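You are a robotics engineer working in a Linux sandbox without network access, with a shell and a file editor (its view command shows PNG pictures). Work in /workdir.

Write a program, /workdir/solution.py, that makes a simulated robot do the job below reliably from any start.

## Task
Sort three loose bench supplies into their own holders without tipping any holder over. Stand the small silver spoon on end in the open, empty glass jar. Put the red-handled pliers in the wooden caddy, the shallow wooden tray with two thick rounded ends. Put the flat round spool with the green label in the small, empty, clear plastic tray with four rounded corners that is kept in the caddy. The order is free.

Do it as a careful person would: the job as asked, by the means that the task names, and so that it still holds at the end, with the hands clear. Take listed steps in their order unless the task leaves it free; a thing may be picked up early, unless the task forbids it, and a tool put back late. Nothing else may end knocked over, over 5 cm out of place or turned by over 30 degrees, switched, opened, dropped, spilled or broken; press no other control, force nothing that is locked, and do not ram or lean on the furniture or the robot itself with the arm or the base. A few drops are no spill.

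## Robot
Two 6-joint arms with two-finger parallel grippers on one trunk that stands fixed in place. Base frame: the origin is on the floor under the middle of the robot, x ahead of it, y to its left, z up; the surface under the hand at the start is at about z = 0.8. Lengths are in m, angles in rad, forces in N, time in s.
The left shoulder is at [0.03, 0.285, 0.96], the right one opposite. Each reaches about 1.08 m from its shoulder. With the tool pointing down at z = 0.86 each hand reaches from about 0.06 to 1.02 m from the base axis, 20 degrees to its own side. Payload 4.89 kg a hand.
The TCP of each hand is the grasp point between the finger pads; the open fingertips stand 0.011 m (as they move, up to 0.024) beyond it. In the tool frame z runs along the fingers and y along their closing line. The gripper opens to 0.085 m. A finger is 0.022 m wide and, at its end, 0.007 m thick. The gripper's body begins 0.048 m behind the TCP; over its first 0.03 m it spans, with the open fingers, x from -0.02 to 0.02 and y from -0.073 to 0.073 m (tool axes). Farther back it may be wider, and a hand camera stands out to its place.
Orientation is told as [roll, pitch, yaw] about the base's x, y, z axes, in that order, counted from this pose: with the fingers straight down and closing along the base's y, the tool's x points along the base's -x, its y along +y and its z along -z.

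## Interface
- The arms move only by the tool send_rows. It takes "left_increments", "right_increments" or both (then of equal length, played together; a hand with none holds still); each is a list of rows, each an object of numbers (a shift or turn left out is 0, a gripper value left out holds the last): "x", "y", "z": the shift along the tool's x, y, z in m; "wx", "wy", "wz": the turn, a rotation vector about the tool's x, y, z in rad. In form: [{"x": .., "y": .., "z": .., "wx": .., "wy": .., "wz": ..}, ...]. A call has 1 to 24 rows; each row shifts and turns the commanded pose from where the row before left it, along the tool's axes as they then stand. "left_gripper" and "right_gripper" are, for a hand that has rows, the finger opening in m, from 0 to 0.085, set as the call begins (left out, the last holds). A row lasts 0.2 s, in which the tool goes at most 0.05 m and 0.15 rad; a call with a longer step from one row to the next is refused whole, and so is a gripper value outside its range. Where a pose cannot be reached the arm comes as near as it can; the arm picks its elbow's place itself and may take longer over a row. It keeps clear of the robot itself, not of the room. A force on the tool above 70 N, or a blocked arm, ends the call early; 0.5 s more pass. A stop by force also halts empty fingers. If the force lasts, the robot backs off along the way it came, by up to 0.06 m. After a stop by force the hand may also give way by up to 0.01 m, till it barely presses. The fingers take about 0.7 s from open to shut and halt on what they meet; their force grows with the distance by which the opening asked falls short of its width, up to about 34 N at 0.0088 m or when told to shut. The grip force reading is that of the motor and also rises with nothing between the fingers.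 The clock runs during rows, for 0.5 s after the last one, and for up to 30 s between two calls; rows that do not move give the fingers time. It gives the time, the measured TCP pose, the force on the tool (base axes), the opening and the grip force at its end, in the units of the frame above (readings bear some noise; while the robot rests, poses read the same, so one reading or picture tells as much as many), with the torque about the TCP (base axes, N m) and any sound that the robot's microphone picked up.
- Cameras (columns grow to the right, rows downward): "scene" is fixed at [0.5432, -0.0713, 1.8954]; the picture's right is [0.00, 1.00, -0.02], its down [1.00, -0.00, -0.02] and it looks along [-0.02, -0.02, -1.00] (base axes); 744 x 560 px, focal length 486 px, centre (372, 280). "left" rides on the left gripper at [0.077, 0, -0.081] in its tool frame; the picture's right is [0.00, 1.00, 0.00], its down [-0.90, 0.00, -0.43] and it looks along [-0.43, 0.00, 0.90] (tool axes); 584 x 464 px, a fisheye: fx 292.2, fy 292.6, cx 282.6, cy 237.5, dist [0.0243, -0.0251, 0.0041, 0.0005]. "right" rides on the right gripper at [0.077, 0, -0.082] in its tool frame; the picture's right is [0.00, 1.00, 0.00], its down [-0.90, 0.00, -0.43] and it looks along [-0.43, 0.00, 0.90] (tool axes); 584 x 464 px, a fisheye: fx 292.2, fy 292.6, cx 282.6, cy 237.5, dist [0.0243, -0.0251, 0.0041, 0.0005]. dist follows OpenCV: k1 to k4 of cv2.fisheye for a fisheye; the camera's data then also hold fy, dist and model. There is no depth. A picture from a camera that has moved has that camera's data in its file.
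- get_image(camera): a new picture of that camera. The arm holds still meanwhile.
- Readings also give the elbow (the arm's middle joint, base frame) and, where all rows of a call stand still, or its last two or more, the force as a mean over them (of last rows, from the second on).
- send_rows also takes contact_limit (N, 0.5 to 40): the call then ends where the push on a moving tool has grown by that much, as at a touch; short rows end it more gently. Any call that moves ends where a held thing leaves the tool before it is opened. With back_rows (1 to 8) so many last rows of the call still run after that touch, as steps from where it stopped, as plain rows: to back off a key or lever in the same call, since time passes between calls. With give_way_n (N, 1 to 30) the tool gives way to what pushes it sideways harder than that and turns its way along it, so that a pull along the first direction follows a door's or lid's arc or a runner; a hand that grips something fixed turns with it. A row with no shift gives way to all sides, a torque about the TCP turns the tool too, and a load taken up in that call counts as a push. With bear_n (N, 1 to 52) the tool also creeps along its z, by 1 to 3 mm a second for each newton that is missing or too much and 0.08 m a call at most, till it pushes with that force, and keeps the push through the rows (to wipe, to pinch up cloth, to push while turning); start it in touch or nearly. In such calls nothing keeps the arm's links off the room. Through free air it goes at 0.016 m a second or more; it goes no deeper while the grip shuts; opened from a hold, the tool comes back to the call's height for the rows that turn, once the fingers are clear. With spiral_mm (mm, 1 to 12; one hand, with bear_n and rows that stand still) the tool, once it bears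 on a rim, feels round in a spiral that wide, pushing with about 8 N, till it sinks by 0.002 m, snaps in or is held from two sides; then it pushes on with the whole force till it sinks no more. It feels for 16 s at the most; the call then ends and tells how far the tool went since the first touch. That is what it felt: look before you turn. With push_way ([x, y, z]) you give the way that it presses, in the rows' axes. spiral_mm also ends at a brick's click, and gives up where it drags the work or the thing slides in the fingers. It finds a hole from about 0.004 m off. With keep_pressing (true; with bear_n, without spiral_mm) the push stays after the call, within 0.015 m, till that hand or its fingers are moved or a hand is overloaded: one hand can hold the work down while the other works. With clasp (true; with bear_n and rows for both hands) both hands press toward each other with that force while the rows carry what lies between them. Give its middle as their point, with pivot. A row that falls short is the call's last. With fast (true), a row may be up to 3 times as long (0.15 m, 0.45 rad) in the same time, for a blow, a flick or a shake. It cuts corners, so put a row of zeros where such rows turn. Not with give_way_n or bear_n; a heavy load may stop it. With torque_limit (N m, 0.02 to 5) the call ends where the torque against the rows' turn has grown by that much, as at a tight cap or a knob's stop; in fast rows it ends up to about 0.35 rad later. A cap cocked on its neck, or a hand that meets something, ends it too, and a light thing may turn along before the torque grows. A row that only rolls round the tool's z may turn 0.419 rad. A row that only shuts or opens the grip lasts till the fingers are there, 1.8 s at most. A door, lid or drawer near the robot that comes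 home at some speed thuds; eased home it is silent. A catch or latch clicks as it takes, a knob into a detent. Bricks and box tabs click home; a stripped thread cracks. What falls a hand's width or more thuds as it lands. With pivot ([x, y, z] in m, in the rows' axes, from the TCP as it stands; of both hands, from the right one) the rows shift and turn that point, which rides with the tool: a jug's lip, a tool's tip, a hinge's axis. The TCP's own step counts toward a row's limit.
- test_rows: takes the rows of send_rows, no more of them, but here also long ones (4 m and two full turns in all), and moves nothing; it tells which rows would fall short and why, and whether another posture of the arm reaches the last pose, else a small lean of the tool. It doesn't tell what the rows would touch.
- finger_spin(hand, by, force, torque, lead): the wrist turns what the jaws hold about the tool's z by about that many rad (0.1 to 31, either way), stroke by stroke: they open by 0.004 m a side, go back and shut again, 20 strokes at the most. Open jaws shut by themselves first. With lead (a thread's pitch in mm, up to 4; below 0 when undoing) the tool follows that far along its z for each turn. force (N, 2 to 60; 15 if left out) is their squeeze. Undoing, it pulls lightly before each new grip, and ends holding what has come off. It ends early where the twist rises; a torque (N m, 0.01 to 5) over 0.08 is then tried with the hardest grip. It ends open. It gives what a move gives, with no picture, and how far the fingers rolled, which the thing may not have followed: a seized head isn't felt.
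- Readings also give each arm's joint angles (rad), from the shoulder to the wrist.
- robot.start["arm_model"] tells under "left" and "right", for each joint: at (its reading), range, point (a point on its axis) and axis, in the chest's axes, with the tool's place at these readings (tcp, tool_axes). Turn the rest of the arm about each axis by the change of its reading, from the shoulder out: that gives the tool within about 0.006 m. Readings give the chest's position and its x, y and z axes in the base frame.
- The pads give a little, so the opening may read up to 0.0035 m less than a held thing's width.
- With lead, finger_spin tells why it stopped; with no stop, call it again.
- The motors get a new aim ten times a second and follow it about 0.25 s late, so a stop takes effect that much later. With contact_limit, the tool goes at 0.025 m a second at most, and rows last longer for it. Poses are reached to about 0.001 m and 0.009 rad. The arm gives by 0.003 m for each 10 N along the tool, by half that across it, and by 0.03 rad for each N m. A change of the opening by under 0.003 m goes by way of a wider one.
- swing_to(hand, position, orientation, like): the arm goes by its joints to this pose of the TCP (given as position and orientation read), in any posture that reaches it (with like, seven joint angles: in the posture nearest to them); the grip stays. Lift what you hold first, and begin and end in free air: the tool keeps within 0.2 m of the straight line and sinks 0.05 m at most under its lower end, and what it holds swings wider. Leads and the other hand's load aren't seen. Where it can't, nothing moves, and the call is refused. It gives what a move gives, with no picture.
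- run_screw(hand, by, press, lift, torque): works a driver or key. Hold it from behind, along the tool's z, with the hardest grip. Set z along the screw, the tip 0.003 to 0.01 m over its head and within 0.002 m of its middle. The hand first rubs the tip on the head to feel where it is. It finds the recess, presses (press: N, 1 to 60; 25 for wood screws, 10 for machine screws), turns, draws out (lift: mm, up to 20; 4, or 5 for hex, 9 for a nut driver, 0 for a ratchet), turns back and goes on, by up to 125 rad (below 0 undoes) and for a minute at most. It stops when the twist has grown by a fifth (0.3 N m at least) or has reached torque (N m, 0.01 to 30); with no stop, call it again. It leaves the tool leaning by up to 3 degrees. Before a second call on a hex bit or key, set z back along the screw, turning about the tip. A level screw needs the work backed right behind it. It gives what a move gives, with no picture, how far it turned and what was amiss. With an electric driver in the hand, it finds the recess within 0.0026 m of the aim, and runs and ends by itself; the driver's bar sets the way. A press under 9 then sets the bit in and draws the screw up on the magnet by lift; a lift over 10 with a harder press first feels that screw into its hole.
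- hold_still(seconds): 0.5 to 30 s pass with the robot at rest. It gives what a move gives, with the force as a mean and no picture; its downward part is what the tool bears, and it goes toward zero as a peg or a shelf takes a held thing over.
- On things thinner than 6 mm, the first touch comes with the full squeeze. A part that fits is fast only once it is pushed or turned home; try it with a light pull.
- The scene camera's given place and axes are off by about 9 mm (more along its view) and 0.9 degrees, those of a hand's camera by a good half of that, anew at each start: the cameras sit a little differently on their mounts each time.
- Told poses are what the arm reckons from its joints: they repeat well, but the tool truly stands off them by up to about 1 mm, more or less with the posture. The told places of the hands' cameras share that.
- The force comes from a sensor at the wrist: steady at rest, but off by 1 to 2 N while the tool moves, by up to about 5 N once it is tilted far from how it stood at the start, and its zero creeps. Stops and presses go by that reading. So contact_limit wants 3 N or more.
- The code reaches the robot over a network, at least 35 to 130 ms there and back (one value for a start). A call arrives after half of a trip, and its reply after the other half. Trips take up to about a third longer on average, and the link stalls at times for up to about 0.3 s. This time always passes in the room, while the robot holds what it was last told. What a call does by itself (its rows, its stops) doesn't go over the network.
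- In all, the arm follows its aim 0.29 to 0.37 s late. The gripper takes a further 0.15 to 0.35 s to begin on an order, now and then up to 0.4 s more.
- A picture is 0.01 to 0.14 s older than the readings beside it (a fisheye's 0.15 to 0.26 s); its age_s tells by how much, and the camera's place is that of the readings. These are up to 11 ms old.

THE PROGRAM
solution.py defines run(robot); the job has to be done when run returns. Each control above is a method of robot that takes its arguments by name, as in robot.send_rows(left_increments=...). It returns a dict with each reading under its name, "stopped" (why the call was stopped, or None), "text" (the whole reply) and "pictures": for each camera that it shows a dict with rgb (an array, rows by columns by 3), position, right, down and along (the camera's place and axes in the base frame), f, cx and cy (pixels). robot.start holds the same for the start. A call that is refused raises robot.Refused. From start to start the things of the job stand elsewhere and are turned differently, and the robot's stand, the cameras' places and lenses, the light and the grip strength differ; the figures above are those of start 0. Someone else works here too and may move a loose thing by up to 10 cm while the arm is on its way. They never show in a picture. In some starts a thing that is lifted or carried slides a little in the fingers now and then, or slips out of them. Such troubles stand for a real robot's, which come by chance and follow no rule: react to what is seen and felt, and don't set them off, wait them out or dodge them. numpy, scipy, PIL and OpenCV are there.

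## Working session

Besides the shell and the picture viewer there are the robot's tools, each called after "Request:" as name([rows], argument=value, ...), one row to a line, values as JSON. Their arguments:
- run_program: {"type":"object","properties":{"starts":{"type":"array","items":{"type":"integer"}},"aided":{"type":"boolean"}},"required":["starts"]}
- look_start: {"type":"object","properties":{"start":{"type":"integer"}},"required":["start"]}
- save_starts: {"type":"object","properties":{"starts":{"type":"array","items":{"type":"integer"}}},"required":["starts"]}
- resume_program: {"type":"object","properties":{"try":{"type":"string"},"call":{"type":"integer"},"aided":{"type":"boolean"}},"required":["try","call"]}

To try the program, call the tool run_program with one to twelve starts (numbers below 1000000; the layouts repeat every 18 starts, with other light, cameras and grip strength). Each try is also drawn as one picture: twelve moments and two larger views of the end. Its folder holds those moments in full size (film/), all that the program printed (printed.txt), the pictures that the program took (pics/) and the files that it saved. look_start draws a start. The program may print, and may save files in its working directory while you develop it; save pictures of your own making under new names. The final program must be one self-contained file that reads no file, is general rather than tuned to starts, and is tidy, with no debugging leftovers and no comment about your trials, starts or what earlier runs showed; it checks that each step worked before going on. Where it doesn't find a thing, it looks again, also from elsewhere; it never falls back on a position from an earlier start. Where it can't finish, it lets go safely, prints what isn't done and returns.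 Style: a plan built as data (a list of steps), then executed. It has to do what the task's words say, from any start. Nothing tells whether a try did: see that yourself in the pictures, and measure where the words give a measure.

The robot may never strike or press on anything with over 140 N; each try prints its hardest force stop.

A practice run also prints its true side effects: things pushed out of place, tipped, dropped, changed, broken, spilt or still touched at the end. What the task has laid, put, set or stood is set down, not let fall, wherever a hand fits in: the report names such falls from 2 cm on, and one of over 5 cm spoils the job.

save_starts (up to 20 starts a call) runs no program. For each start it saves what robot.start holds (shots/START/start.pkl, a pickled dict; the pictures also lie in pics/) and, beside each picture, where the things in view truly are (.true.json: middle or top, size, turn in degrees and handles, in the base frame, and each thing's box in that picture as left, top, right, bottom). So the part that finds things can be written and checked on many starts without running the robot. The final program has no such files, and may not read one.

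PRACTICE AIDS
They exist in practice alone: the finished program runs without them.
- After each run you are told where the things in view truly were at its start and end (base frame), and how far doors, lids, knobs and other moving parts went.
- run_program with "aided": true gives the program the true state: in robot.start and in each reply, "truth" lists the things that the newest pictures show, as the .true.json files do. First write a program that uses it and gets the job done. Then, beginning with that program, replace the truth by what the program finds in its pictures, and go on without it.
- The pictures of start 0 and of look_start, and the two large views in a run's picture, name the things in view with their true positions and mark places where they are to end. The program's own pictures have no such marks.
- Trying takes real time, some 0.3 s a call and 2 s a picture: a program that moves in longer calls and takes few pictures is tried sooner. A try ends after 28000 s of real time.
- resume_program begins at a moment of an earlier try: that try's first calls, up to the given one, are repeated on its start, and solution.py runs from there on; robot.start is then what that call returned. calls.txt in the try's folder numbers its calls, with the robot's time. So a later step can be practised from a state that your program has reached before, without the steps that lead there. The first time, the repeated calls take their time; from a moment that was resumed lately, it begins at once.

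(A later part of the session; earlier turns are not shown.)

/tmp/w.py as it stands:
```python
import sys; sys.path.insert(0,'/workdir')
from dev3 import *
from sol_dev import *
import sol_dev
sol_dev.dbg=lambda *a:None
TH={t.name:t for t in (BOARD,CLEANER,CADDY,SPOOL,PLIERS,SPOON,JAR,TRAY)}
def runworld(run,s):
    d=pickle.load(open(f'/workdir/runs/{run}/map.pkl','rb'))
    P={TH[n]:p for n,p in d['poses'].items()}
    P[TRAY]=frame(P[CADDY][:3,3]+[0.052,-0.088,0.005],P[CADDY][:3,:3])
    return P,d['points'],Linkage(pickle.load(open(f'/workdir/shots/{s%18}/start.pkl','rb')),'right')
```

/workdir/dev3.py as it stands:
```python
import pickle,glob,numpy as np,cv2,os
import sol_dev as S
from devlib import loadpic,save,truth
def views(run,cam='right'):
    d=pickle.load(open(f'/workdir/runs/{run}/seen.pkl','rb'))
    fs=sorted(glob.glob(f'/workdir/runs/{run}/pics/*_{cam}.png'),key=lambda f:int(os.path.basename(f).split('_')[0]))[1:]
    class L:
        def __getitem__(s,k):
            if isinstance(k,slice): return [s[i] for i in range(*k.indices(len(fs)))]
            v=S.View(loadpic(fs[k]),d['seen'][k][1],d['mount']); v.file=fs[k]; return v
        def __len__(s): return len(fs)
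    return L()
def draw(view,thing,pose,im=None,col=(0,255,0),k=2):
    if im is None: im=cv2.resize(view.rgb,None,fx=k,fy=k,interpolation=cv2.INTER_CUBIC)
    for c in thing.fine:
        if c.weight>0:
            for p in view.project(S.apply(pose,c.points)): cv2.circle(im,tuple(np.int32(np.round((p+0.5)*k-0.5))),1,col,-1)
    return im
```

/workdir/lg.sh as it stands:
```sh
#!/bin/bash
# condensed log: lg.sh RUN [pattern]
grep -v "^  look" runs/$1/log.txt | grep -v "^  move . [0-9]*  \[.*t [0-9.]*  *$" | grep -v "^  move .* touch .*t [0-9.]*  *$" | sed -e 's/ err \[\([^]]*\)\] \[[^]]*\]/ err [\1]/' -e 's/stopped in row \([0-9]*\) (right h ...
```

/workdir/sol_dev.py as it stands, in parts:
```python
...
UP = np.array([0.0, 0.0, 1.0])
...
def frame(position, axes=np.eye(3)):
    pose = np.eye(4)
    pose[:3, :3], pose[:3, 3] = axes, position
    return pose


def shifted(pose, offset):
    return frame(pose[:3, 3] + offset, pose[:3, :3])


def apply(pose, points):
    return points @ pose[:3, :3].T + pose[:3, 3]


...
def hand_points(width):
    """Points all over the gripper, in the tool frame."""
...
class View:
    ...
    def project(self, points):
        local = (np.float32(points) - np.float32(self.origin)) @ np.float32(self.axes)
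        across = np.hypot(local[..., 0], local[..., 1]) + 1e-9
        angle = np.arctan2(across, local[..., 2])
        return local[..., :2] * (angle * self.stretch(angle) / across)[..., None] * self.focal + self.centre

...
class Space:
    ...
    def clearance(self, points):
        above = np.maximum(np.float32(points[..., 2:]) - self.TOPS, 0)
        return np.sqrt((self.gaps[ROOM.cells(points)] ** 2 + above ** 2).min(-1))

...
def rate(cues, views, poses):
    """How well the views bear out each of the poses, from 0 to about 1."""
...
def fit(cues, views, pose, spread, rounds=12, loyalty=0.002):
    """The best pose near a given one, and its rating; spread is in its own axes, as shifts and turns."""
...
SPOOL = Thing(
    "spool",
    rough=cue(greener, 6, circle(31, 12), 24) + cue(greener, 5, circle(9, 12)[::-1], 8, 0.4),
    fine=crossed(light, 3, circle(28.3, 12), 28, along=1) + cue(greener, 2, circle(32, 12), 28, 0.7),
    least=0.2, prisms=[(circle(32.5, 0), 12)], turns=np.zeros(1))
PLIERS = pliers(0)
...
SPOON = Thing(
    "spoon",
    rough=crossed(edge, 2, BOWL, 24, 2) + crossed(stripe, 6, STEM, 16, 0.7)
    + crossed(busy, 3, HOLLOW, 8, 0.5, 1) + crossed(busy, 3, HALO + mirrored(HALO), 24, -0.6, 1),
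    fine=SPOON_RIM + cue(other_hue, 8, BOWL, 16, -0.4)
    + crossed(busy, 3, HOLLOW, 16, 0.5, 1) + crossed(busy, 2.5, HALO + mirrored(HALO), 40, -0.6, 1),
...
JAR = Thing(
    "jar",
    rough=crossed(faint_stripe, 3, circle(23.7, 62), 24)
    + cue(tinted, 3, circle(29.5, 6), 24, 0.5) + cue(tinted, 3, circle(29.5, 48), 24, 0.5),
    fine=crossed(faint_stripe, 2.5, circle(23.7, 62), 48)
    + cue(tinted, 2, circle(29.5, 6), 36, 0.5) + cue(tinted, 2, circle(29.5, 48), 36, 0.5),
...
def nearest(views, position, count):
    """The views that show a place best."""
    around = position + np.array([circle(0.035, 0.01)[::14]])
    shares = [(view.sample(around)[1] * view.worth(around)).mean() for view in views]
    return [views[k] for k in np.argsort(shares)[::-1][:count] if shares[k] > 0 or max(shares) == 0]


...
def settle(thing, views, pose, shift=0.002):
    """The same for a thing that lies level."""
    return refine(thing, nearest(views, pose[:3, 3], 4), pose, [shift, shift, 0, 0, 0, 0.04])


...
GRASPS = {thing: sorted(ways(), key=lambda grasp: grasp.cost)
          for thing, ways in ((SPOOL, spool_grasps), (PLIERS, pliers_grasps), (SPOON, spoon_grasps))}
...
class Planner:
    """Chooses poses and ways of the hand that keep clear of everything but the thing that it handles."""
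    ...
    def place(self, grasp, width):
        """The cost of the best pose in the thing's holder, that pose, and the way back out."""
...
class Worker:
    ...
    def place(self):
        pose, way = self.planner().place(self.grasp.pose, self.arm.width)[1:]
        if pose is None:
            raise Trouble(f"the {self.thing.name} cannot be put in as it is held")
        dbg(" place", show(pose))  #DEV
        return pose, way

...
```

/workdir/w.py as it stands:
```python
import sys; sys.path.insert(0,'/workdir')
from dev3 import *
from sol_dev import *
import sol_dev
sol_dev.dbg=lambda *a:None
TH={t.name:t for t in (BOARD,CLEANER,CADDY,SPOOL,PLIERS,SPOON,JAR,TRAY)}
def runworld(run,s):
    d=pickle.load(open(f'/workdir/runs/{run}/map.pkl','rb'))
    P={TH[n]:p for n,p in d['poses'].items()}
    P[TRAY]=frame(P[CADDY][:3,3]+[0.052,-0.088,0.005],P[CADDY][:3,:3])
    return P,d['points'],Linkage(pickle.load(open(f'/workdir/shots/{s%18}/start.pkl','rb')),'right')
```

```bash
cd /workdir && cat src/30_view.py src/50_fit.py; ls runs; ls runs/016* | head -30
```

```text
# ---------------------------------------------------------------- pictures

def hand_boxes(width):
    """The gripper as boxes (low corner, high corner) in the tool frame; the last two are its camera."""
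    half, tip = width / 2, fingertip(width)
    boxes = []
    for inner, outer, deep, front, back in ((half, half + 0.011, 0.011, tip, tip - 0.012),
                                            (half, half + 0.015, 0.011, tip - 0.012, tip - 0.036),
                                            (half * 0.8, half + 0.034, 0.017, tip - 0.036, tip - 0.058),
                                            (half * 0.4, 0.05 + half * 0.6, 0.019, tip - 0.058, tip - 0.078),
                                            (0, 0.065 + half * 0.2, 0.02, tip - 0.078, -0.09)):
        boxes += [((-deep, inner, back), (deep, outer, front)), ((-deep, -outer, back), (deep, -inner, front))]
    return np.array(boxes + [((-0.02, -0.03, -0.1), (0.02, 0.03, -0.046)),
                             ((-0.034, -0.036, -0.15), (0.036, 0.036, -0.098)),
                             ((-0.056, -0.018, -0.12), (-0.03, 0.018, -0.08)),
                             ((0.03, -0.01, -0.125), (0.075, 0.01, -0.095)),
                             ((0.06, -0.021, -0.115), (0.103, 0.021, -0.072))])


@functools.lru_cache(None)
def hand_points(width):
    """Points all over the gripper, in the tool frame."""
    clouds = []
    for low, high in hand_boxes(width):
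        spacing = 0.007 if high[2] > -0.02 else 0.014
        ticks = [np.linspace(a, b, 2 + int((b - a) / spacing)) for a, b in zip(low, high)]
        grid = np.stack(np.meshgrid(*ticks, indexing="ij"), -1).reshape(-1, 3)
        clouds.append(grid[((grid == low) | (grid == high)).sum(1) >= 1])
    return np.vstack(clouds)


class View:
    """A picture of a hand camera with the poses of camera and tool."""

    def __init__(self, picture, width, mount):
        self.rgb = np.ascontiguousarray(picture["rgb"])
        self.logs = cv2.GaussianBlur(np.log(self.rgb.astype(np.float32) + 20), (0, 0), 0.8)
        self.focal = np.float32([picture["f"], picture["fy"]])
        self.centre = np.float32([picture["cx"], picture["cy"]])
        self.dist = np.float32(picture["dist"])
        self.told = camera_pose(picture)
        self.tool, self.width = self.told @ inv(CAMERA), width
        self.correct(mount)

    def correct(self, mount):
        """Apply the error of the camera's mount: a shift and a turn in the camera's own axes."""
        self.origin, self.axes = apply(self.told, mount[:3]), self.told[:3, :3] @ turn(mount[3:])
        rows, columns = self.rgb.shape[:2]
        v, u = np.mgrid[:rows, :columns]
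        clear = (np.hypot(u - self.centre[0], v - self.centre[1]) < 0.96 * self.focal[0]).astype(np.uint8)
        clear[[0, -1]], clear[:, [0, -1]] = 0, 0
        for low, high in hand_boxes(self.width)[:-2]:
            corners = np.array(list(itertools.product(*np.linspace(low - 0.001, high + 0.001, 3).T)))
            outline = self.project(apply(self.tool, corners))
            cv2.fillConvexPoly(clear, cv2.convexHull(outline.astype(np.int32)), 0)
        self.clear = clear

    def stretch(self, angle):
        s = angle * angle
        return 1 + s * (self.dist[0] + s * (self.dist[1] + s * (self.dist[2] + s * self.dist[3])))

    def project(self, points):
        local = (np.float32(points) - np.float32(self.origin)) @ np.float32(self.axes)
        across = np.hypot(local[..., 0], local[..., 1]) + 1e-9
        angle = np.arctan2(across, local[..., 2])
        return local[..., :2] * (angle * self.stretch(angle) / across)[..., None] * self.focal + self.centre

    def rays(self, pixels):
        """Directions in the camera's own axes."""
        flat = (pixels - self.centre) / self.focal
        radius = np.linalg.norm(flat, axis=-1, keepdims=True) + 1e-12
        angle = radius
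        for _ in range(6):
            angle = radius / self.stretch(angle)
        return np.concatenate([flat * np.sin(angle) / radius, np.cos(angle)], -1)

    def sample(self, points, image=None):
        """The picture at a 2D array of points, and where it shows the room, not the gripper."""
        pixels = self.project(points)
        return (cv2.remap(self.rgb if image is None else image, pixels, None, cv2.INTER_LINEAR),
                cv2.remap(self.clear, pixels, None, cv2.INTER_NEAREST) > 0)

    def worth(self, points):
        """How much this view counts for these points: the nearer, the more."""
        rays = points - np.float32(self.origin)
        return (0.1 / dot(rays, rays)) ** 3

    def gaze(self):
        """Where the middle of the picture lies on the bench."""
        return self.origin + self.axes[:, 2] * (BENCH - self.origin[2]) / min(self.axes[2, 2], -0.5)


class Grid:
    """A level raster; rows run along x and columns along y."""

    def __init__(self, low, high, cell):
        self.low, self.cell = np.array(low[:2], float), cell
        self.shape = tuple(np.ceil((np.array(high[:2]) - self.low) / cell).astype(int) + 1)
        self.xy = self.low + cell * np.stack(np.mgrid[:self.shape[0], :self.shape[1]], -1)

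    @classmethod
    def around(cls, centre, reach, cell):
        return cls(centre[:2] - reach, centre[:2] + reach, cell)

    def at(self, z):
        return np.dstack([self.xy, np.broadcast_to(z, self.shape)])

    def cells(self, points):
        index = np.clip(np.round((points[..., :2] - self.low) / self.cell).astype(int), 0, np.array(self.shape) - 1)
        return index[..., 0], index[..., 1]


def match_views(views):
    """Features seen in two views: the views' numbers and the rays in each camera's axes."""
    sift, found = cv2.SIFT_create(1500, contrastThreshold=0.015), []
    for view in views:
        grid = Grid.around(view.gaze(), 0.36, 0.0009)
        colour, clear = view.sample(grid.at(BENCH + 0.01))
        keys, codes = sift.detectAndCompute(cv2.cvtColor(colour, cv2.COLOR_RGB2GRAY),
                                            cv2.erode(clear.astype(np.uint8), np.ones((25, 25))))
        spots = grid.low + grid.cell * (np.array([key.pt[::-1] for key in keys]).reshape(-1, 2) - 0.25)
        found.append((spots, view.rays(view.project(np.c_[spots, np.full(len(spots), BENCH + 0.01)])), codes))
    pairs = []
    for (i, a), (j, b) in itertools.combinations(enumerate(found), 2):
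        if min(len(a[0]), len(b[0])) > 1:
            pairs += [(i, j, *a[1][m.queryIdx], *b[1][m.trainIdx])
                      for m, second in cv2.BFMatcher().knnMatch(a[2], b[2], k=2)
                      if m.distance < 0.72 * second.distance
                      and np.linalg.norm(a[0][m.queryIdx] - b[0][m.trainIdx]) < 0.04]
    return np.array(pairs).reshape(-1, 8)


def calibrate(views):
    """The error of the camera's mount that makes the rays to shared features meet."""
    pairs = match_views(views)
    if len(pairs) < 60:
        raise Trouble("the views share too few features to calibrate the camera")
    first, second = pairs[:, :2].astype(int).T
    told = np.array([view.told for view in views])
    origins, axes = told[:, :3, 3], told[:, :3, :3]

    def gaps(mount):
        turned, moved = axes @ turn(mount[3:]), origins + axes @ mount[:3]
        a = np.einsum("nij,nj->ni", turned[first], pairs[:, 2:5])
        b = np.einsum("nij,nj->ni", turned[second], pairs[:, 5:8])
        base = moved[second] - moved[first]
        scale = np.hypot(np.linalg.norm(np.cross(base, a), axis=1), np.linalg.norm(np.cross(base, b), axis=1))
        return (base * np.cross(a, b)).sum(1) / scale

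    mount = np.zeros(6)
    for tolerance in (0.02, 0.004, 0.0012):
        mount = least_squares(gaps, mount, loss="cauchy", f_scale=tolerance, x_scale=0.01).x
    dbg("mount", np.round(mount * 1e3, 1), len(pairs), "px", round(np.median(abs(gaps(mount))) * 292, 2))  #DEV
    return mount


# ---------------------------------------------------------------- finding a shape in pictures
# A cue tests three colours in a row (a, b, c; logarithms) at many places of a thing.

def soft(value, scale):
    return value / (abs(value) + scale)


def dot(a, b):
    return np.einsum("...i,...i->...", a, b)


def blend(colours, *weights):
    return colours @ np.float32(weights)


def edge(a, b, c):
    return soft(np.sqrt(dot(a - c, a - c)), 0.3)


def stripe(a, b, c):
    return soft(np.sqrt(np.maximum(dot(b - a, b - c), 0)), 0.2)


def faint_stripe(a, b, c):
    return soft(np.sqrt(np.maximum(dot(b - a, b - c), 0)), 0.06)


def busy(a, b, c):
    return soft(dot(a + c - 2 * b, a + c - 2 * b), 0.022)


def other_hue(a, b, c):
    return soft(dot(a - c, a - c) - blend(a - c, 1, 1, 1) ** 2 / 3, 0.04)


def light(a, b, c):
    return soft(np.maximum(np.minimum(blend(b - a, 1, 1, 1), blend(b - c, 1, 1, 1)), 0), 0.4)


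def redder(a, b, c):
    return soft(blend(a - c, 1, -1, 0), 0.4)


def greener(a, b, c):
    return soft(blend(a - c, -0.7, 1, -0.3), 0.1)


def tinted(a, b, c):
    tint = blend(a - c, -0.5, 1, -0.5) / 0.03
    return 1.4 * tint / (1 + tint * tint)


def yellower(a, b, c):
    return soft(blend(a - c, 0.5, 0.5, -1), 0.3)


Cue = collections.namedtuple("Cue", "test reach points normals weight")


def trace(path, count):
    """Evenly spread points on a path, and the normals to its right."""
    path = np.array(path, float)
    run = np.r_[0, np.cumsum(np.linalg.norm(np.diff(path, axis=0), axis=1))]
    ahead, behind = (np.stack([np.interp((np.arange(count) + 0.5 + side) / count * run[-1], run, column)
                               for column in path.T], 1) for side in (0.02, -0.02))
    return (ahead + behind) / 2, unit(np.cross(ahead - behind, UP))


def cue(test, reach, path, count, weight=1.0):
    """A test across a path (in mm) that has the inside to its left."""
    points, normals = trace(path, count)
    return [Cue(test, reach / 1000, points / 1000, normals, weight)]


def crossed(test, reach, path, count, weight=1.0, along=-1.0):
    """A test across a path and along it; a line answers only across, clutter both ways."""
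    across, = cue(test, reach, path, count, weight)
    return [across, across._replace(normals=np.cross(UP, across.normals), weight=along * weight)]


def circle(radius, z):
    return [radius * heading(angle) + z * UP for angle in np.linspace(0, 2 * np.pi, 113)]


def mirrored(path):
    return [(x, -y, z) for x, y, z in reversed(path)]


def rate(cues, views, poses):
    """How well the views bear out each of the poses, from 0 to about 1."""
    probes = np.vstack([c.points + side * c.reach * c.normals for c in cues for side in (-1, 0, 1)])
    points = (probes @ poses[:, :3, :3].transpose(0, 2, 1) + poses[:, None, :3, 3]).astype(np.float32)
    ends = np.cumsum([len(c.points) for c in cues for _ in range(3)])[:-1]
    total, seen = np.zeros((2, len(cues), len(poses)))
    for view in views:
        colours, clear = (np.split(part, ends, 1) for part in view.sample(points, view.logs))
        for k, c in enumerate(cues):
            visible = clear[3 * k] & clear[3 * k + 2]
            total[k] += (c.test(*colours[3 * k:3 * k + 3]) * visible).mean(1)
            seen[k] += visible.mean(1)
    weights = np.array([c.weight for c in cues])
    return weights @ (total / np.maximum(seen, 0.6)) / weights[weights > 0].sum()


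def fit(cues, views, pose, spread, rounds=12, loyalty=0.002):
    """The best pose near a given one, and its rating; spread is in its own axes, as shifts and turns."""
    def varied(steps):
        changes = np.tile(np.eye(4), (len(steps), 1, 1))
        changes[:, :3, :3], changes[:, :3, 3] = turn(steps[:, 3:] * spread[3:]), steps[:, :3] * spread[:3]
        return pose @ changes

    spread, random = np.array(spread), np.random.default_rng(0)
    middle, scatter = np.zeros(6), np.eye(6)
    for _ in range(rounds):
        steps = np.vstack([middle, random.multivariate_normal(middle, scatter, 40 * np.count_nonzero(spread))])
        merit = rate(cues, views, varied(steps)) - loyalty * dot(steps, steps)
        best = steps[np.argsort(-merit)[:len(steps) // 10]]
        scatter = 0.75 * np.cov(best.T) + 0.2 * scatter
        middle = best.mean(0)
    found = varied(middle[None])
    return found[0], rate(cues, views, found)[0]


def scan(cues, views, grid, z, angles, count):
    """The most promising level poses all over a grid."""
    def moved(image, offset):
        return np.roll(image, -np.round(offset[:2] / grid.cell).astype(int), (0, 1))

    directions = [heading(angle) for angle in np.arange(16) * np.pi / 8]
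    answers = {}
    for test, reach, level in {(c.test, c.reach, round(c.points[:, 2].mean(), 3)) for c in cues}:
        total, seen = np.zeros((16, *grid.shape), np.float32), np.full(grid.shape, 1e-3, np.float32)
        for view in views:
            points = grid.at(z + level).astype(np.float32)
            colours, clear = view.sample(points, view.logs)
            weight = ndimage.minimum_filter(clear, 2 * int(reach / grid.cell) + 3) * view.worth(points)
            for k, direction in enumerate(directions[:8]):
                a, c = moved(colours, -reach * direction), moved(colours, reach * direction)
                total[k] += weight * test(a, colours, c)
                total[k + 8] += weight * test(c, colours, a)
            seen += weight
        answers[test, reach, level] = total / seen
    best, best_angle = np.full(grid.shape, -1.0, np.float32), np.zeros(grid.shape)
    for angle in angles:
        score, turned = np.zeros(grid.shape, np.float32), turn(UP * angle)
        for c in cues:
            maps = answers[c.test, c.reach, round(c.points[:, 2].mean(), 3)]
            ways = np.argmax(c.normals @ turned.T @ np.transpose(directions), 1)
            score += c.weight / len(ways) * sum(moved(maps[k], turned @ p) for k, p in zip(ways, c.points))
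        best_angle[score > best] = angle
        best = np.maximum(best, score)
    peaks = np.argwhere(best == ndimage.maximum_filter(best, int(0.03 / grid.cell)))
    peaks = sorted(map(tuple, peaks), key=lambda peak: -best[peak])[:count]
    scan.last = best, [round(float(best[p]), 2) for p in peaks]  #DEV
    return [frame([*grid.xy[peak], z], turn(UP * best_angle[peak])) for peak in peaks]
002_start0
003_start0
004_start0
004_start1
004_start2
004_start3
004_start4
004_start5
005_start0
005_start10
005_start11
005_start13
005_start15
005_start17
005_start5
005_start8
006_start13
007_start13
007_start18
007_start28
008_start19
008_start20
008_start21
008_start22
008_start23
008_start24
009_start19
009_start20
009_start21
009_start22
009_start24
009_start28
010_start0
010_start1
010_start2
010_start3
011_start25
011_start26
011_start27
011_start29
011_start30
011_start31
011_start32
011_start33
011_start34
011_start35
012_start36
012_start37
012_start38
012_start39
012_start40
012_start41
012_start42
012_start43
012_start44
012_start45
012_start47
013_start36
013_start39
013_start42
014_start39
014_start42
014_start43
015_start42
015_start43
016_start46
016_start48
016_start49
016_start50
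016_start51
016_start52
016_start53
016_start54
016_start55
016_start56
016_start57
016_start58
runs/016_start46:
calls.txt
film
film.png
log.txt
map.pkl
pics
printed.txt
seen.pkl
solution.py

runs/016_start48:
calls.txt
film
film.png
log.txt
map.pkl
pics
printed.txt
seen.pkl
solution.py

runs/016_start49:
calls.txt
film
film.png
log.txt
map.pkl
pics
printed.txt
```

```bash
cd /workdir && ./lg.sh 016_start49 | tail -50; cat runs/016_start49/printed.txt | tail; cat /tmp/sl.py; cat src/15_dev.py
```

```text
 TRUE pliers (0.518, 0.151, 0.861) -105.0 5 (0.846, 0.877) in tool [-8 7 17.]
 under caddy 0.32
 held pliers 0.24 0.35 change [5.4 -1.9 -12.2] [-5.8 -32.2 4.1]
 move r 10 touch [0.5254 0.1499 0.8334] err [0.5 0.5 4.8] w 0.0493 F [0.0, -2.4, -0.8] t 329.8 TOUCH
 grip 0.0593 -> 0.06 0.2 F [0.3, -2.5, 0.5] t 331.1 
 TRUE pliers (0.518, 0.151, 0.813) -105.0 2 (0.802, 0.824) in tool [19 7 138.]
 rating 0.52 [18 47.4 8.6] [1.3 0.1 170.7]
 check pliers [524.1 148.7 808.6] [1.3 0.1 -106.] True
== fetch ['spoon', 'jar']
 grasp options 652 direct 9.0 any 0.9
 grasp spoon 0.7 [-21.8 0 27.1] [180 -19 -0.] 0.024 True
 find spoon 1 [(0.45, '[454.3 -149.7 800.] [0 0 0.1]')] [0.45, 0.41, 0.3, 0.29, 0.27, 0.25, 0.23, 0.16] moved 1.1
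 bottom 0.42 [-0.1 -0.1 0.] [0 0 -0.1]
 move r 2 touch [0.432 -0.1489 0.8272] err [-0.4 0.4 2.] w 0.0241 F [1.5, -1.3, 0.6] t 362.0 TOUCH
 grip 0 -> 0.0075 23.3 F [1.4, -0.7, 0.7] t 363.5 
 rise 0.0002
 taken [0.1 -1.2 -0.] [0 0 1.]
 TRUE spoon (0.439, -0.148, 0.852) 0.0 0 (0.845, 0.859) in tool [15 -1 27.]
 held spoon 0.4 0.41 change [-0.3 -0.1 -0.2] [-0.5 -1.2 -0.2]
== carry ['spoon', 'jar']
 place [794.4 -219.7 879.2] [0 77 150.]
 move r 36 [0.4544 -0.161 0.9638] err [-304 96.2 0.2] w 0.0 F [0.5, -1.4, 0.9] t 372.6 LEFT row 10
 grip 0.02 -> 0.02 0.0 F [0.7, -1.0, -0.7] t 373.9 
!! the spoon slipped out of the fingers
== fetch ['spoon', 'jar']
 TRUE spoon (0.229, -0.173, 0.007) 19.0 18 (-0.004, 0.019) in tool [13 123 971.]
 propped [(0.07, '[699 -331.8 805.6] [13.3 1.6 -87.4]')]
 find spoon 2 [(0.22, '[590.3 -344.6 800.] [0 0 8.3]')] [0.22, 0.22, 0.19, 0.18, 0.17, 0.05, 0.03, 0.0] moved 240.9
 propped [(0.05, '[750.6 -337.2 813.4] [-0.4 2.4 86.8]')]
 find spoon 5 [(0.19, '[207.7 -225 800.] [0 0 83.8]')] [0.19, 0.02, 0.01, 0.01, 0.0, -0.0, -0.01, -0.02] moved 332.9
 propped [(0.3, '[940.3 -313.5 799.3] [-29.8 3.4 87.]')]
 find spoon 16 [(0.23, '[996.5 -244.4 800.] [0 0 179.]')] [0.23, 0.22, 0.18, 0.18, 0.16, 0.16, 0.12, 0.11] moved 661.1
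 propped [(0.27, '[731.2 126.7 809.9] [1.6 1.8 92.1]')]
 find spoon 14 [(0.23, '[731.2 126.7 809.9] [1.6 1.8 92.1]')] [0.23, 0.22, 0.2, 0.19, 0.19, 0.17, 0.17, 0.15, 0.14] moved 445.1
!! no spoon in sight
 seated 0.72 [-0.6 -0.1 1.5] [-0.7 0.6 0.]
 check spool [620.6 36.8 807.5] [-0.7 0.6 0.] True
 rating 0.52 [18.2 47.4 9.9] [2.1 0.4 170.8]
 check pliers [524.1 148.9 809.9] [2.1 0.4 -105.9] True
== fetch ['spoon', 'jar']
 propped [(0.07, '[694.7 -342.1 810.6] [-8.8 7.2 -92.7]')]
 find spoon 2 [(0.22, '[405.9 -182.3 800.] [0 0 87.6]')] [0.22, 0.21, 0.17, 0.17, 0.14, 0.05, 0.03, 0.0] moved 156.8
 propped [(0.05, '[749.1 -335.1 811.8] [-2 0.9 89.8]')]
 find spoon 5 [(0.17, '[207.5 -226.1 800.] [0 0 83.8]')] [0.17, 0.17, 0.08, 0.03, 0.03, 0.01, 0.0, -0.0, -0.01] moved 333.0
 propped [(0.28, '[940.5 -326.7 799.7] [-30.9 3.5 87.1]')]
 find spoon 16 [(0.22, '[998.7 -244.2 800.] [0 0 178.7]')] [0.22, 0.21, 0.18, 0.18, 0.15, 0.14, 0.12, 0.12] moved 663.4
 propped [(0.26, '[730.7 131.2 804.5] [7.1 1.3 94.4]')]
 find spoon 14 [(0.23, '[730.7 136.8 800.] [0 0 96.3]')] [0.23, 0.23, 0.22, 0.2, 0.18, 0.17, 0.17, 0.16, 0.03, 0.02] moved 451.6
!! no spoon in sight
== withdraw []
put the pliers in the caddy: the pliers slipped out of the fingers
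put the pliers in the caddy: the fingers did not shut well on the pliers
put the pliers in the caddy: the fingers did not shut well on the pliers
stand the spoon in the jar: the spoon slipped out of the fingers
stand the spoon in the jar: no spoon in sight
stand the spoon in the jar: no spoon in sight
Not done: stand the spoon in the jar (no spoon in sight).
import glob,re,numpy as np
for f in sorted(glob.glob('/workdir/runs/0*/log.txt')):
    r=f.split('/')[3]
    if int(r[:3])<7 or r[:3]=='013': continue
    L=open(f).read().split('\n')
    for i,l in enumerate(L):
        m=re.search(r'!! the (\w+) slipped',l)
        if not m: continue
        n=m.group(1)
        mv=[x for x in L[:i] if x.startswith('  move')][-1]
        b=[x for x in L[:i] if 'TRUE '+n in x]; a=[x for x in L[i:] if 'TRUE '+n in x]
        step=[x for x in L[:i] if x.startswith('==')][-1].split()[1]
        g=lambda x:re.search(r'\((.*?)\) (\S+) (\S+)',x).group(0)
        row=re.search(r'row (\d+)',mv)
        print(r[1:].replace('start',''),n,step,'rows',mv.split()[2],'at',row and row.group(1),np.round([float(v) for v in re.search(r'\[(.*?)\]',mv).group(1).split()],2),b and g(b[-1]),'->',a and g(a[0]))
def dbg(*a):  #DEV
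    with open("log.txt", "a") as f:  #DEV
        print(*a, file=f)  #DEV
def heard(reply):  #DEV
    return [l[:150] for l in reply["text"].split("\n") if "sound" in l or "short" in l or "heard" in l] or ""  #DEV
def show(pose):  #DEV
    return "%s %s" % (np.round(pose[:3, 3] * 1e3, 1), np.round(Rotation.from_matrix(pose[:3, :3]).as_euler("xyz", degrees=True), 1))  #DEV
def dump(name, data):  #DEV
    import pickle  #DEV
    pickle.dump(data, open(name + ".pkl", "wb"))  #DEV
np.set_printoptions(suppress=True, linewidth=200)  #DEV
NAMES = {"stretch cord spool": "spool", "pliers": "pliers", "bead spoon": "spoon", "empty bead jar": "jar", "clear spool tray": "tray", "wooden caddy": "caddy"}  #DEV
TRUE = {}  #DEV
def note_truth(reply, pose):  #DEV
    things = reply.get("truth") or []  #DEV
    things = things.get("things", []) if isinstance(things, dict) else things  #DEV
    for t in things:  #DEV
        name = NAMES.get(t["name"])  #DEV
        if name:  #DEV
            now = (tuple(t["centre"]), t.get("yaw"), t.get("tilt"), tuple(t.get("foot_top_z", ())))  #DEV
            if name in TRUE and TRUE[name] != now:  #DEV
                dbg("   TRUE", name, *now, "in tool", np.round(apply(inv(pose), np.array(t["centre"])) * 1e3))  #DEV
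            TRUE[name] = now  #DEV
```

```bash
cd /workdir && cat > /tmp/pl2.py <<'E'
from w import *
run='016_start55'; s=55
P,R,L=runworld(run,s); P.pop(SPOOL); P.pop(PLIERS)
g=GRASPS[SPOON][0]; print(g.cost, np.round(g.pose,4))
pl=Planner(L,R,P,SPOON)
c,pose,way=pl.place(g.pose,0.007); print(c, np.round(pose[:3,3]-P[JAR][:3,3],4), way)
for rise in (-0.004,0,0.004,0.008,0.012):
    t=shifted(pose,rise*UP)@g.pose; loc=hand_points(0.013); pts=apply(t,loc); cl=pl.space.clearance(pts); k=cl.argmin()
    body=apply(P[JAR],JAR.body); 
    true=cKDTree(body).query(pts)[0]
    print(rise, round(cl[k],4), np.round(loc[k],4), np.round(pts[k]-P[JAR][:3,3],4), 'true',round(true.min(),4), np.round(loc[true.argmin()],4))
E
cp /tmp/w.py /tmp/w_.py; cd /tmp && timeout 300 python pl2.py 2>&1 | tail -20; cd /workdir; grep -h "TRUE spoon" runs/016_start5[0-3]/log.txt | tail -12; for r in 50 51 52 55; do ./lg.sh 016_start$r | grep -A9 "== stand_spoon" | cut -c1-130; done
```

```text
0.7025000000000001 [[ 0.9455 -0.      0.3256 -0.0218]
 [-0.     -1.     -0.      0.    ]
 [ 0.3256  0.     -0.9455  0.0271]
 [ 0.      0.      0.      1.    ]]
8.059148397929413 [ 0.0188 -0.0108  0.0792] [0.   0.   0.08]
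-0.004 0.0 [0.011  0.012  0.0249] [0.0194 0.0027 0.08  ] true 0.002 [ 0.011  -0.012   0.0249]
0 0.004 [0.011  0.012  0.0249] [0.0194 0.0027 0.084 ] true 0.006 [ 0.011  -0.012   0.0249]
0.004 0.008 [0.011  0.012  0.0249] [0.0194 0.0027 0.088 ] true 0.01 [ 0.011  -0.012   0.0249]
0.008 0.012 [0.011  0.012  0.0249] [0.0194 0.0027 0.092 ] true 0.014 [ 0.011  -0.012   0.0249]
0.012 0.016 [0.011  0.012  0.0249] [0.0194 0.0027 0.096 ] true 0.018 [ 0.011  -0.012   0.0249]
   TRUE spoon (0.474, -0.186, 0.926) 149.0 29 (0.886, 0.966) in tool [13. -2. 26.]
   TRUE spoon (0.513, -0.151, 0.961) 146.0 77 (0.891, 1.03) in tool [13. -2. 26.]
   TRUE spoon (0.515, -0.151, 0.872) 146.0 78 (0.802, 0.942) in tool [ 69. -73. 101.]
   TRUE spoon (0.324, -0.204, 0.807) -16.0 14 (0.796, 0.818) in tool [-14.   0.  18.]
   TRUE spoon (0.325, -0.205, 0.854) -17.0 14 (0.843, 0.865) in tool [-15.   1.  18.]
   TRUE spoon (0.351, -0.172, 0.847) 164.0 14 (0.834, 0.859) in tool [-13.  -2.  17.]
   TRUE spoon (0.352, -0.172, 0.807) 163.0 18 (0.796, 0.819) in tool [15. -1. 97.]
   TRUE spoon (0.352, -0.172, 0.807) 166.0 16 (0.796, 0.818) in tool [15. -1. 26.]
   TRUE spoon (0.367, -0.177, 0.851) 166.0 16 (0.84, 0.862) in tool [14. -1. 25.]
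   TRUE spoon (0.416, -0.127, 0.926) 161.0 33 (0.883, 0.969) in tool [15. -2. 26.]
   TRUE spoon (0.45, -0.083, 0.96) 165.0 78 (0.889, 1.031) in tool [15. -1. 25.]
   TRUE spoon (0.45, -0.089, 0.872) 127.0 79 (0.802, 0.943) in tool [ 79. -64. 103.]
== stand_spoon ['spoon', 'jar']
 place [718.3 -136.4 879.2] [0 77 160.]
 TRUE spoon (0.713, -0.135, 0.961) 159.0 77 (0.891, 1.031) in tool [14 0 27.]
 under jar 0.4
 held spoon 0.32 0.35 change [-0.2 -1.4 3.8] [-2.4 4.4 1.]
 grip 0.0195 -> 0.0192 0.0 F [-2.6, -2.7, -1.4] t 307.1 
 TRUE spoon (0.709, -0.134, 0.865) 157.0 62 (0.8, 0.93) in tool [56 -71 104.]
 rating 0.3 jar 0.35
 check spoon [714.3 -135.9 860.4] [-4.8 61.1 157.5] True
 seated 0.66 [0.5 -1.7 0.3] [1.6 1.1 0.]
== stand_spoon ['spoon', 'jar']
 place [809.7 -183.9 879.2] [0 77 -140.]
 TRUE spoon (0.803, -0.188, 0.962) -138.0 77 (0.892, 1.032) in tool [15 1 24.]
 under jar 0.4
 held spoon 0.38 0.41 change [0.3 0 -0.7] [0.3 1.2 0.3]
 grip 0.0196 -> 0.0205 0.0 F [-2.3, 1.8, -3.4] t 333.9 
 TRUE spoon (0.799, -0.19, 0.865) -134.0 62 (0.799, 0.93) in tool [41 -60 100.]
 rating 0.27 jar 0.5
 check spoon [803.5 -184.5 860.6] [-2.5 56.9 -133.] True
 seated 0.71 [0 -0.5 0.3] [0.8 -1 -0.]
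== stand_spoon ['spoon', 'jar']
 place [519.8 -150.7 879.2] [0 77 150.]
 TRUE spoon (0.513, -0.151, 0.961) 146.0 77 (0.891, 1.03) in tool [13 -2 26.]
 under jar 0.36
 held spoon 0.32 0.34 change [-0.2 -0.4 -1.5] [-0.2 -0.8 0.6]
 grip 0.0192 -> 0.02 0.0 F [-1.0, -2.3, -0.2] t 331.0 
 TRUE spoon (0.515, -0.151, 0.872) 146.0 78 (0.802, 0.942) in tool [69 -73 101.]
 rating 0.33 jar 0.41
 check spoon [522.1 -152.8 869.8] [1.6 77 149.8] True
 seated 0.68 [0 0.1 1.3] [-2.4 2.1 -0.]
== stand_spoon ['spoon', 'jar']
!! the spoon cannot be put in as it is held
== fetch ['spoon', 'jar']
 aside [554.9 -180.9 800.] [0 0 -174.5]
 TRUE spoon (0.554, -0.18, 0.846) -174.0 2 (0.837, 0.855) in tool [13 1 26.]
 held spoon 0.5 0.52 change [-0.1 -1 7.2] [-1.4 5.7 1.1]
 move r 4 touch [0.5747 -0.1791 0.8266] err [0.2 -0.3 2.5] w 0.0071 F [-0.4, -0.2, 1.0] t 321.2 TOUCH
 grip 0.0221 -> 0.0221 0.1 F [-0.4, -0.3, 0.1] t 322.6 
 grasp options 408 direct 8.8 any 0.7
 grasp spoon 0.7 [-21.8 0 27.1] [180 -19 -0.] 0.024 True
--
== stand_spoon ['spoon', 'jar']
 place [818 -203.5 879.2] [0 77 150.]
 TRUE spoon (0.811, -0.199, 0.96) 150.0 77 (0.891, 1.03) in tool [16 1 25.]
 under jar 0.37
 held spoon 0.36 0.37 change [-0.2 -0.2 0.7] [0.2 0.8 0.1]
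 grip 0.0196 -> 0.0199 0.1 F [-1.1, 3.0, -0.5] t 371.0 
 TRUE spoon (0.806, -0.197, 0.865) 148.0 62 (0.8, 0.93) in tool [39 -72 101.]
 rating 0.28 jar 0.42
 check spoon [813.4 -202.6 862.9] [-3.3 60.9 147.9] True
 seated 0.65 [0.9 0.4 -0.2] [-0.5 1.9 -0.]
```

```bash
cd /workdir && for r in runs/01[126]_*; do echo -n "${r#runs/} "; grep -h " find jar" $r/log.txt | sed -e 's/  */ /g' -e 's/\[ /[/g' | sed -E "s/ find jar ([0-9]+) \[\(([0-9.]+), '\[([-0-9.]+) ([-0-9.]+)[^']*'\)\] \[([^]]*)\].*/n\1 (\3,\4) \5/" | tr '\n' '|' | cut -c1-210; echo; done
```

```text
011_start25 n16 (570.2,-136.7) 0.28, 0.14, 0.09|n1 (570.4,-135.8) 0.54, 0.5, 0.11, 0.09, 0.07|

011_start26 n16 (788.,-229.) 0.39, 0.17, 0.13|n1 (787.3,-229.4) 0.41, 0.37, 0.15, 0.13, 0.1|

011_start27 n16 (561.9,-195.6) 0.24, 0.18, 0.15, 0.11|n1 (563.4,-194.9) 0.48, 0.44, 0.2, 0.14, 0.1|

011_start29 n16 (661.9,-220.1) 0.39, 0.15, 0.13, 0.12|

011_start30 n16 (627.1,-92.8) 0.4, 0.12, 0.09|n1 (627.2,-92.3) 0.46, 0.42, 0.19, 0.15, 0.14|

011_start31 n16 (774.9,-208.4) 0.47, 0.18, 0.14, 0.12|n1 (775.,-208.3) 0.44, 0.4, 0.16, 0.11, 0.01|

011_start32 n16 (699.7,-131.) 0.41, 0.2, 0.11|n1 (700.2,-129.5) 0.4, 0.36, 0.19, 0.18, 0.14|

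011_start33 n16 (793.4,-195.5) 0.39, 0.21, 0.12, 0.1|n1 (792.6,-195.1) 0.44, 0.4, 0.32, 0.16, 0.14|

011_start34 n16 (497.9,-141.5) 0.29, 0.12, 0.09|n1 (498.3,-141.8) 0.39, 0.35, 0.24, 0.21, 0.14|n2 (498.3,-140.6) 0.26, 0.18, 0.14, 0.13|n1 (498.7,-142.1) 0.41, 0.37, 0.16, 0.11, 0.07|n2 (498.,-140.4) 0.24, 0.18, 0.15, 0.15

011_start35 n16 (436.2,-78.6) 0.39, 0.11, 0.09|n1 (437.2,-78.6) 0.46, 0.41, 0.15, 0.15, 0.1|

012_start36 n16 (638.6,-202.) 0.35, 0.18, 0.13, 0.12|n1 (638.8,-201.7) 0.5, 0.46, 0.17, 0.08, 0.07|

012_start37 n16 (798.,-191.3) 0.47, 0.21, 0.17, 0.13|n1 (798.6,-190.4) 0.44, 0.4, 0.19, 0.13, 0.09|

012_start38 n16 (471.5,-131.6) 0.18, 0.16, 0.12|n16 (471.3,-131.7) 0.2, 0.07, 0.07|n1 (471.5,-131.1) 0.48, 0.43, 0.24, 0.17, 0.11|

012_start39 n16 (619.6,-119.6) 0.37, 0.15, 0.11|n1 (620.5,-119.6) 0.54, 0.5, 0.19, 0.17, 0.16|

012_start40 n16 (410.1,-180.9) 0.39, 0.11, 0.1, 0.08|n1 (411.4,-180.6) 0.43, 0.39, 0.13, 0.11, 0.1|

012_start41 n16 (596.2,-102.2) 0.16, 0.07, 0.07|n16 (596.1,-101.7) 0.17, 0.08, 0.07|n14 (597.4,-102.8) 0.41, 0.15, 0.15|n1 (597.3,-101.7) 0.41, 0.37, 0.17, 0.15, 0.14|

012_start42 n16 (647.4,-158.7) 0.42, 0.14, 0.13, 0.1|n1 (649.3,-159.2) 0.55, 0.51, 0.14, 0.11, 0.11|

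012_start43 n16 (570.6,-138.1) 0.25, 0.15, 0.12|n1 (571.,-138.) 0.49, 0.45, 0.15, 0.14, 0.11|

012_start44 n16 (787.4,-228.3) 0.4, 0.19, 0.14|n1 (785.8,-228.8) 0.39, 0.36, 0.15, 0.12, 0.11|

012_start45 n16 (563.2,-197.7) 0.44, 0.16, 0.16, 0.1|n1 (564.9,-197.7) 0.47, 0.43, 0.14, 0.12, 0.11|

012_start47 n16 (661.5,-223.1) 0.4, 0.15, 0.13, 0.12|n1 (662.8,-224.8) 0.46, 0.42, 0.19, 0.17, 0.15|

016_start46 n16 (612.1,-164.4) 0.34, 0.12, 0.11|n1 (612.5,-164.4) 0.52, 0.48, 0.24, 0.14, 0.13|

016_start48 n16 (626.9,-93.7) 0.38, 0.14, 0.08|n1 (627.9,-93.9) 0.48, 0.44, 0.18, 0.17, 0.1|

016_start49 n16 (775.7,-208.8) 0.47, 0.22, 0.15, 0.15|

016_start50 n16 (697.5,-129.3) 0.35, 0.12, 0.1|n1 (698.,-129.) 0.45, 0.41, 0.24, 0.11, 0.11|

016_start51 n16 (793.4,-197.3) 0.41, 0.2, 0.15, 0.09|n1 (793.1,-197.8) 0.43, 0.39, 0.38, 0.17, 0.16|

016_start52 n16 (499.,-140.7) 0.34, 0.16, 0.09|n1 (501.,-139.9) 0.46, 0.42, 0.12, 0.12, 0.1|

016_start53 n16 (435.6,-78.8) 0.24, 0.16, 0.13|n1 (436.7,-78.) 0.48, 0.44, 0.2, 0.2, 0.17|

016_start54 n16 (928.6,-380.1) 0.16, 0.12, 0.04|n16 (641.9,-204.2) 0.22, 0.2, 0.16, 0.15|n1 (642.3,-204.2) 0.46, 0.42, 0.2, 0.17, 0.12|

016_start55 n16 (799.,-192.9) 0.48, 0.18, 0.14|n1 (799.2,-192.5) 0.41, 0.37, 0.12, 0.12, 0.11|n1 (799.2,-192.7) 0.46, 0.42, 0.14, 0.11, 0.1|

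016_start56 n16 (471.2,-132.) 0.36, 0.11, 0.1, 0.08|n1 (472.8,-131.4) 0.44, 0.4, 0.23, 0.2, 0.11|

016_start57 n16 (619.8,-121.4) 0.26, 0.15, 0.12|n1 (620.6,-121.) 0.51, 0.46, 0.24, 0.15, 0.1|

016_start58 n16 (410.1,-181.) 0.39, 0.1, 0.08|n1 (411.2,-180.2) 0.49, 0.45, 0.17, 0.15, 0.13|
```

```bash
cd /workdir && ./lg.sh 011_start34 | sed -n '/== carry .*jar/,$p' | head -60 | cut -c1-140; cat dev3.py | head -40
```

```text
== carry ['spoon', 'jar']
 place 6.4 [477.5 -134.1 879.2] [0 77 -20.]
 TRUE spoon (0.543, -0.1, 0.923) -29.0 31 (0.884, 0.963) in tool [23 -1 24.]
 held spoon 0.02 0.57 change [0.9 -5.1 -7.9] [11.9 -11.3 -9.8]
 find jar 1 [(0.39, '[498.3 -141.8 800.] [0 0 0.]')] [0.39, 0.35, 0.24, 0.21, 0.14] moved 0.5
== stand_spoon ['spoon', 'jar']
 place 7.8 [479 -134.8 876.7] [0 72 -20.]
 TRUE spoon (0.495, -0.137, 0.96) -50.0 83 (0.889, 1.03) in tool [23 -1 22.]
 under jar 0.0 [-0.1 0 0.] [0 0 0.]
!! the jar is not under the hand
== fetch ['spoon', 'jar']
 TRUE spoon (0.522, -0.128, 0.924) -144.0 22 (0.908, 0.94) in tool [21 -1 23.]
 TRUE spoon (0.561, -0.067, 0.924) -142.0 23 (0.908, 0.939) in tool [21 -1 23.]
 find jar 2 [(0.26, '[498.3 -140.6 800.] [0 0 0.]')] [0.26, 0.18, 0.14, 0.13] moved 1.2
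== carry ['spoon', 'jar']
 place 7.8 [479.1 -133.6 876.7] [0 72 -20.]
 TRUE spoon (0.539, -0.093, 0.922) -12.0 36 (0.878, 0.967) in tool [23 -1 24.]
 held spoon 0.58 0.62 change [1.6 -0.8 -4.7] [4.5 -8.4 2.3]
 find jar 1 [(0.41, '[498.7 -142.1 800.] [0 0 0.]')] [0.41, 0.37, 0.16, 0.11, 0.07] moved 1.6
== stand_spoon ['spoon', 'jar']
 place 7.8 [479.5 -135.1 876.7] [0 72 -20.]
 TRUE spoon (0.496, -0.137, 0.96) -47.0 83 (0.89, 1.031) in tool [22 -1 22.]
 under jar 0.0 [-0.1 0 0.] [0 0 0.]
!! the jar is not under the hand
== fetch ['spoon', 'jar']
 TRUE spoon (0.522, -0.129, 0.923) -144.0 23 (0.907, 0.939) in tool [21 -2 24.]
 TRUE spoon (0.562, -0.068, 0.924) -141.0 23 (0.908, 0.941) in tool [21 -2 24.]
 find jar 2 [(0.24, '[498 -140.4 800.] [0 0 0.]')] [0.24, 0.18, 0.15, 0.15] moved 1.9
== carry ['spoon', 'jar']
 place 7.8 [478.8 -133.4 876.7] [0 72 -20.]
 TRUE spoon (0.539, -0.093, 0.922) -12.0 36 (0.877, 0.966) in tool [24 -1 23.]
 held spoon 0.58 0.6 change [1.6 -0.9 -5.5] [4.5 -7.8 2.5]
 find jar 1 [(0.42, '[497.8 -140.7 800.] [0 0 0.]')] [0.42, 0.38, 0.17, 0.14, 0.04] moved 0.4
== stand_spoon ['spoon', 'jar']
 place 7.8 [478.6 -133.7 876.7] [0 72 -20.]
 TRUE spoon (0.495, -0.137, 0.959) -45.0 83 (0.888, 1.029) in tool [23 0 23.]
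 under jar 0.0 [-0.1 0 0.] [0 0 0.]
!! the jar is not under the hand
== fetch ['spoon', 'jar']
 TRUE spoon (0.523, -0.129, 0.926) -137.0 92 (0.903, 0.948) in tool [21 -4 22.]
 TRUE spoon (0.562, -0.068, 0.925) -135.0 91 (0.902, 0.948) in tool [21 -3 22.]
 find jar 2 [(0.37, '[496.9 -141.7 800.] [0 0 0.]')] [0.37, 0.19, 0.14, 0.04] moved 1.3
== carry ['spoon', 'jar']
 place 7.6 [477.7 -134.7 876.7] [0 72 -20.]
 TRUE spoon (0.538, -0.092, 0.923) -5.0 93 (0.879, 0.967) in tool [23 -4 22.]
 held spoon 0.28 0.35 change [12 -1.3 4.] [-7.1 -26.9 3.7]
 find jar 1 [(0.42, '[498 -141.5 800.] [0 0 0.]')] [0.42, 0.37, 0.19, 0.12, 0.04] moved 1.0
== stand_spoon ['spoon', 'jar']
 place 7.6 [478.7 -134.5 876.7] [0 72 -20.]
 TRUE spoon (0.497, -0.135, 0.96) 3.0 92 (0.888, 1.031) in tool [23 -2 21.]
 under jar 0.0 [-0.1 0 0.] [0 0 0.]
!! the jar is not under the hand
== fetch ['spoon', 'jar']
 TRUE spoon (0.524, -0.13, 0.926) -137.0 91 (0.903, 0.948) in tool [20 -4 21.]
 TRUE spoon (0.562, -0.069, 0.925) -135.0 91 (0.903, 0.947) in tool [21 -4 22.]
 find jar 2 [(0.35, '[497.1 -141.6 800.] [0 0 0.]')] [0.35, 0.17, 0.15, 0.13] moved 0.8
== carry ['spoon', 'jar']
 place 7.6 [477.9 -134.6 876.7] [0 72 -20.]
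 TRUE spoon (0.538, -0.092, 0.923) -5.0 93 (0.879, 0.967) in tool [23 -2 22.]
 held spoon 0.28 0.33 change [2.5 0.8 -1.] [4.7 -5.7 1.4]
import pickle,glob,numpy as np,cv2,os
import sol_dev as S
from devlib import loadpic,save,truth
def views(run,cam='right'):
    d=pickle.load(open(f'/workdir/runs/{run}/seen.pkl','rb'))
    fs=sorted(glob.glob(f'/workdir/runs/{run}/pics/*_{cam}.png'),key=lambda f:int(os.path.basename(f).split('_')[0]))[1:]
    class L:
        def __getitem__(s,k):
            if isinstance(k,slice): return [s[i] for i in range(*k.indices(len(fs)))]
            v=S.View(loadpic(fs[k]),d['seen'][k][1],d['mount']); v.file=fs[k]; return v
        def __len__(s): return len(fs)
    return L()
def draw(view,thing,pose,im=None,col=(0,255,0),k=2):
    if im is None: im=cv2.resize(view.rgb,None,fx=k,fy=k,interpolation=cv2.INTER_CUBIC)
    for c in thing.fine:
        if c.weight>0:
            for p in view.project(S.apply(pose,c.points)): cv2.circle(im,tuple(np.int32(np.round((p+0.5)*k-0.5))),1,col,-1)
    return im
```

```bash
cd /workdir && cat > /tmp/j.py <<'E'
from w import *
rows=[]
for run,xy in (('012_start38',(471.5,-131.6)),('012_start41',(596.2,-102.2)),('016_start54',(642,-204.2)),('016_start56',(471.2,-132))):
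    V=views(run)[:16]; pose=frame([xy[0]/1e3,xy[1]/1e3,0.8]); N=nearest(V,pose[:3,3],4)
    ims=[]
    for v in N:
        c=v.project(pose[:3,3]+0.04*UP).astype(int); im=cv2.copyMakeBorder(v.rgb,60,60,60,60,0)[c[1]:c[1]+120,c[0]:c[0]+120]
        ims.append(cv2.resize(im,None,fx=2,fy=2,interpolation=cv2.INTER_CUBIC))
        p,r=fit(JAR.fine,[v],pose,[0.002,0.002,0,0,0,0])
        print(run,V.index(v),np.round(v.origin-pose[:3,3],2),round(r,2),[round(float(rate([c_],[v],p[None])[0]) ,2) if c_.weight>0 else round(float(rate([c_._replace(weight=1)],[v],p[None])[0]),2) for c_ in JAR.fine],np.round((p-pose)[:2,3]*1e3,1))
    print('  all',settle(JAR,V,pose)[1])
    rows.append(np.hstack(ims))
cv2.imwrite('/workdir/pics/jars.png',np.vstack(rows)[...,::-1])
E
cd /tmp && timeout 500 python j.py 2>&1 | tail -24
```

```text
012_start38 13 [0.02 0.13 0.33] 0.12 [0.09, 0.02, 0.28, 0.04] [ 0.2 -1.5]
012_start38 0 [ 0.07 -0.14  0.33] 0.17 [0.27, 0.03, 0.37, -0.16] [1.4 0.7]
012_start38 6 [ 0.02 -0.    0.38] 0.23 [0.19, 0.02, 0.02, 0.57] [0.2 0.6]
012_start38 5 [-0.05 -0.06  0.37] 0.27 [0.29, 0.04, 0.29, 0.3] [-1.1 -0.3]
  all 0.17621333990246058
012_start41 12 [0.12 0.08 0.32] 0.14 [0.13, 0.05, 0.35, 0.05] [ 2.1 -1.5]
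012_start41 13 [-0.12  0.1   0.32] 0.21 [0.3, 0.04, 0.28, 0.06] [ 0.6 -0.9]
012_start41 0 [-0.05 -0.17  0.32] 0.17 [0.28, 0.05, 0.28, -0.09] [0.1 1. ]
012_start41 8 [ 0.02 -0.04  0.37] 0.22 [0.22, 0.06, 0.22, 0.32] [2.5 0.2]
  all 0.1618585056203301
016_start54 0 [-0.09 -0.07  0.32] 0.09 [0.11, 0.03, 0.18, 0.04] [-1.2 -0. ]
016_start54 9 [0.04 0.   0.36] 0.21 [0.27, 0.04, 0.12, 0.27] [ 0.6 -0.8]
016_start54 12 [0.08 0.18 0.32] 0.3 [0.36, 0.08, 0.36, 0.28] [-0.3 -0.4]
016_start54 8 [-0.02  0.06  0.37] 0.21 [0.2, 0.03, 0.17, 0.34] [0.9 0.2]
  all 0.18811297416687012
016_start56 13 [0.   0.13 0.32] 0.4 [0.56, 0.09, 0.37, 0.31] [-0.2 -1.3]
016_start56 0 [ 0.08 -0.15  0.32] 0.4 [0.55, 0.05, 0.43, 0.19] [0.7 0.7]
016_start56 6 [ 0.01 -0.01  0.37] 0.38 [0.46, 0.04, 0.03, 0.66] [-0.4  0.1]
016_start56 5 [-0.05 -0.07  0.37] 0.39 [0.52, 0.04, 0.3, 0.3] [0.  0.3]
  all 0.36223368160426617
```

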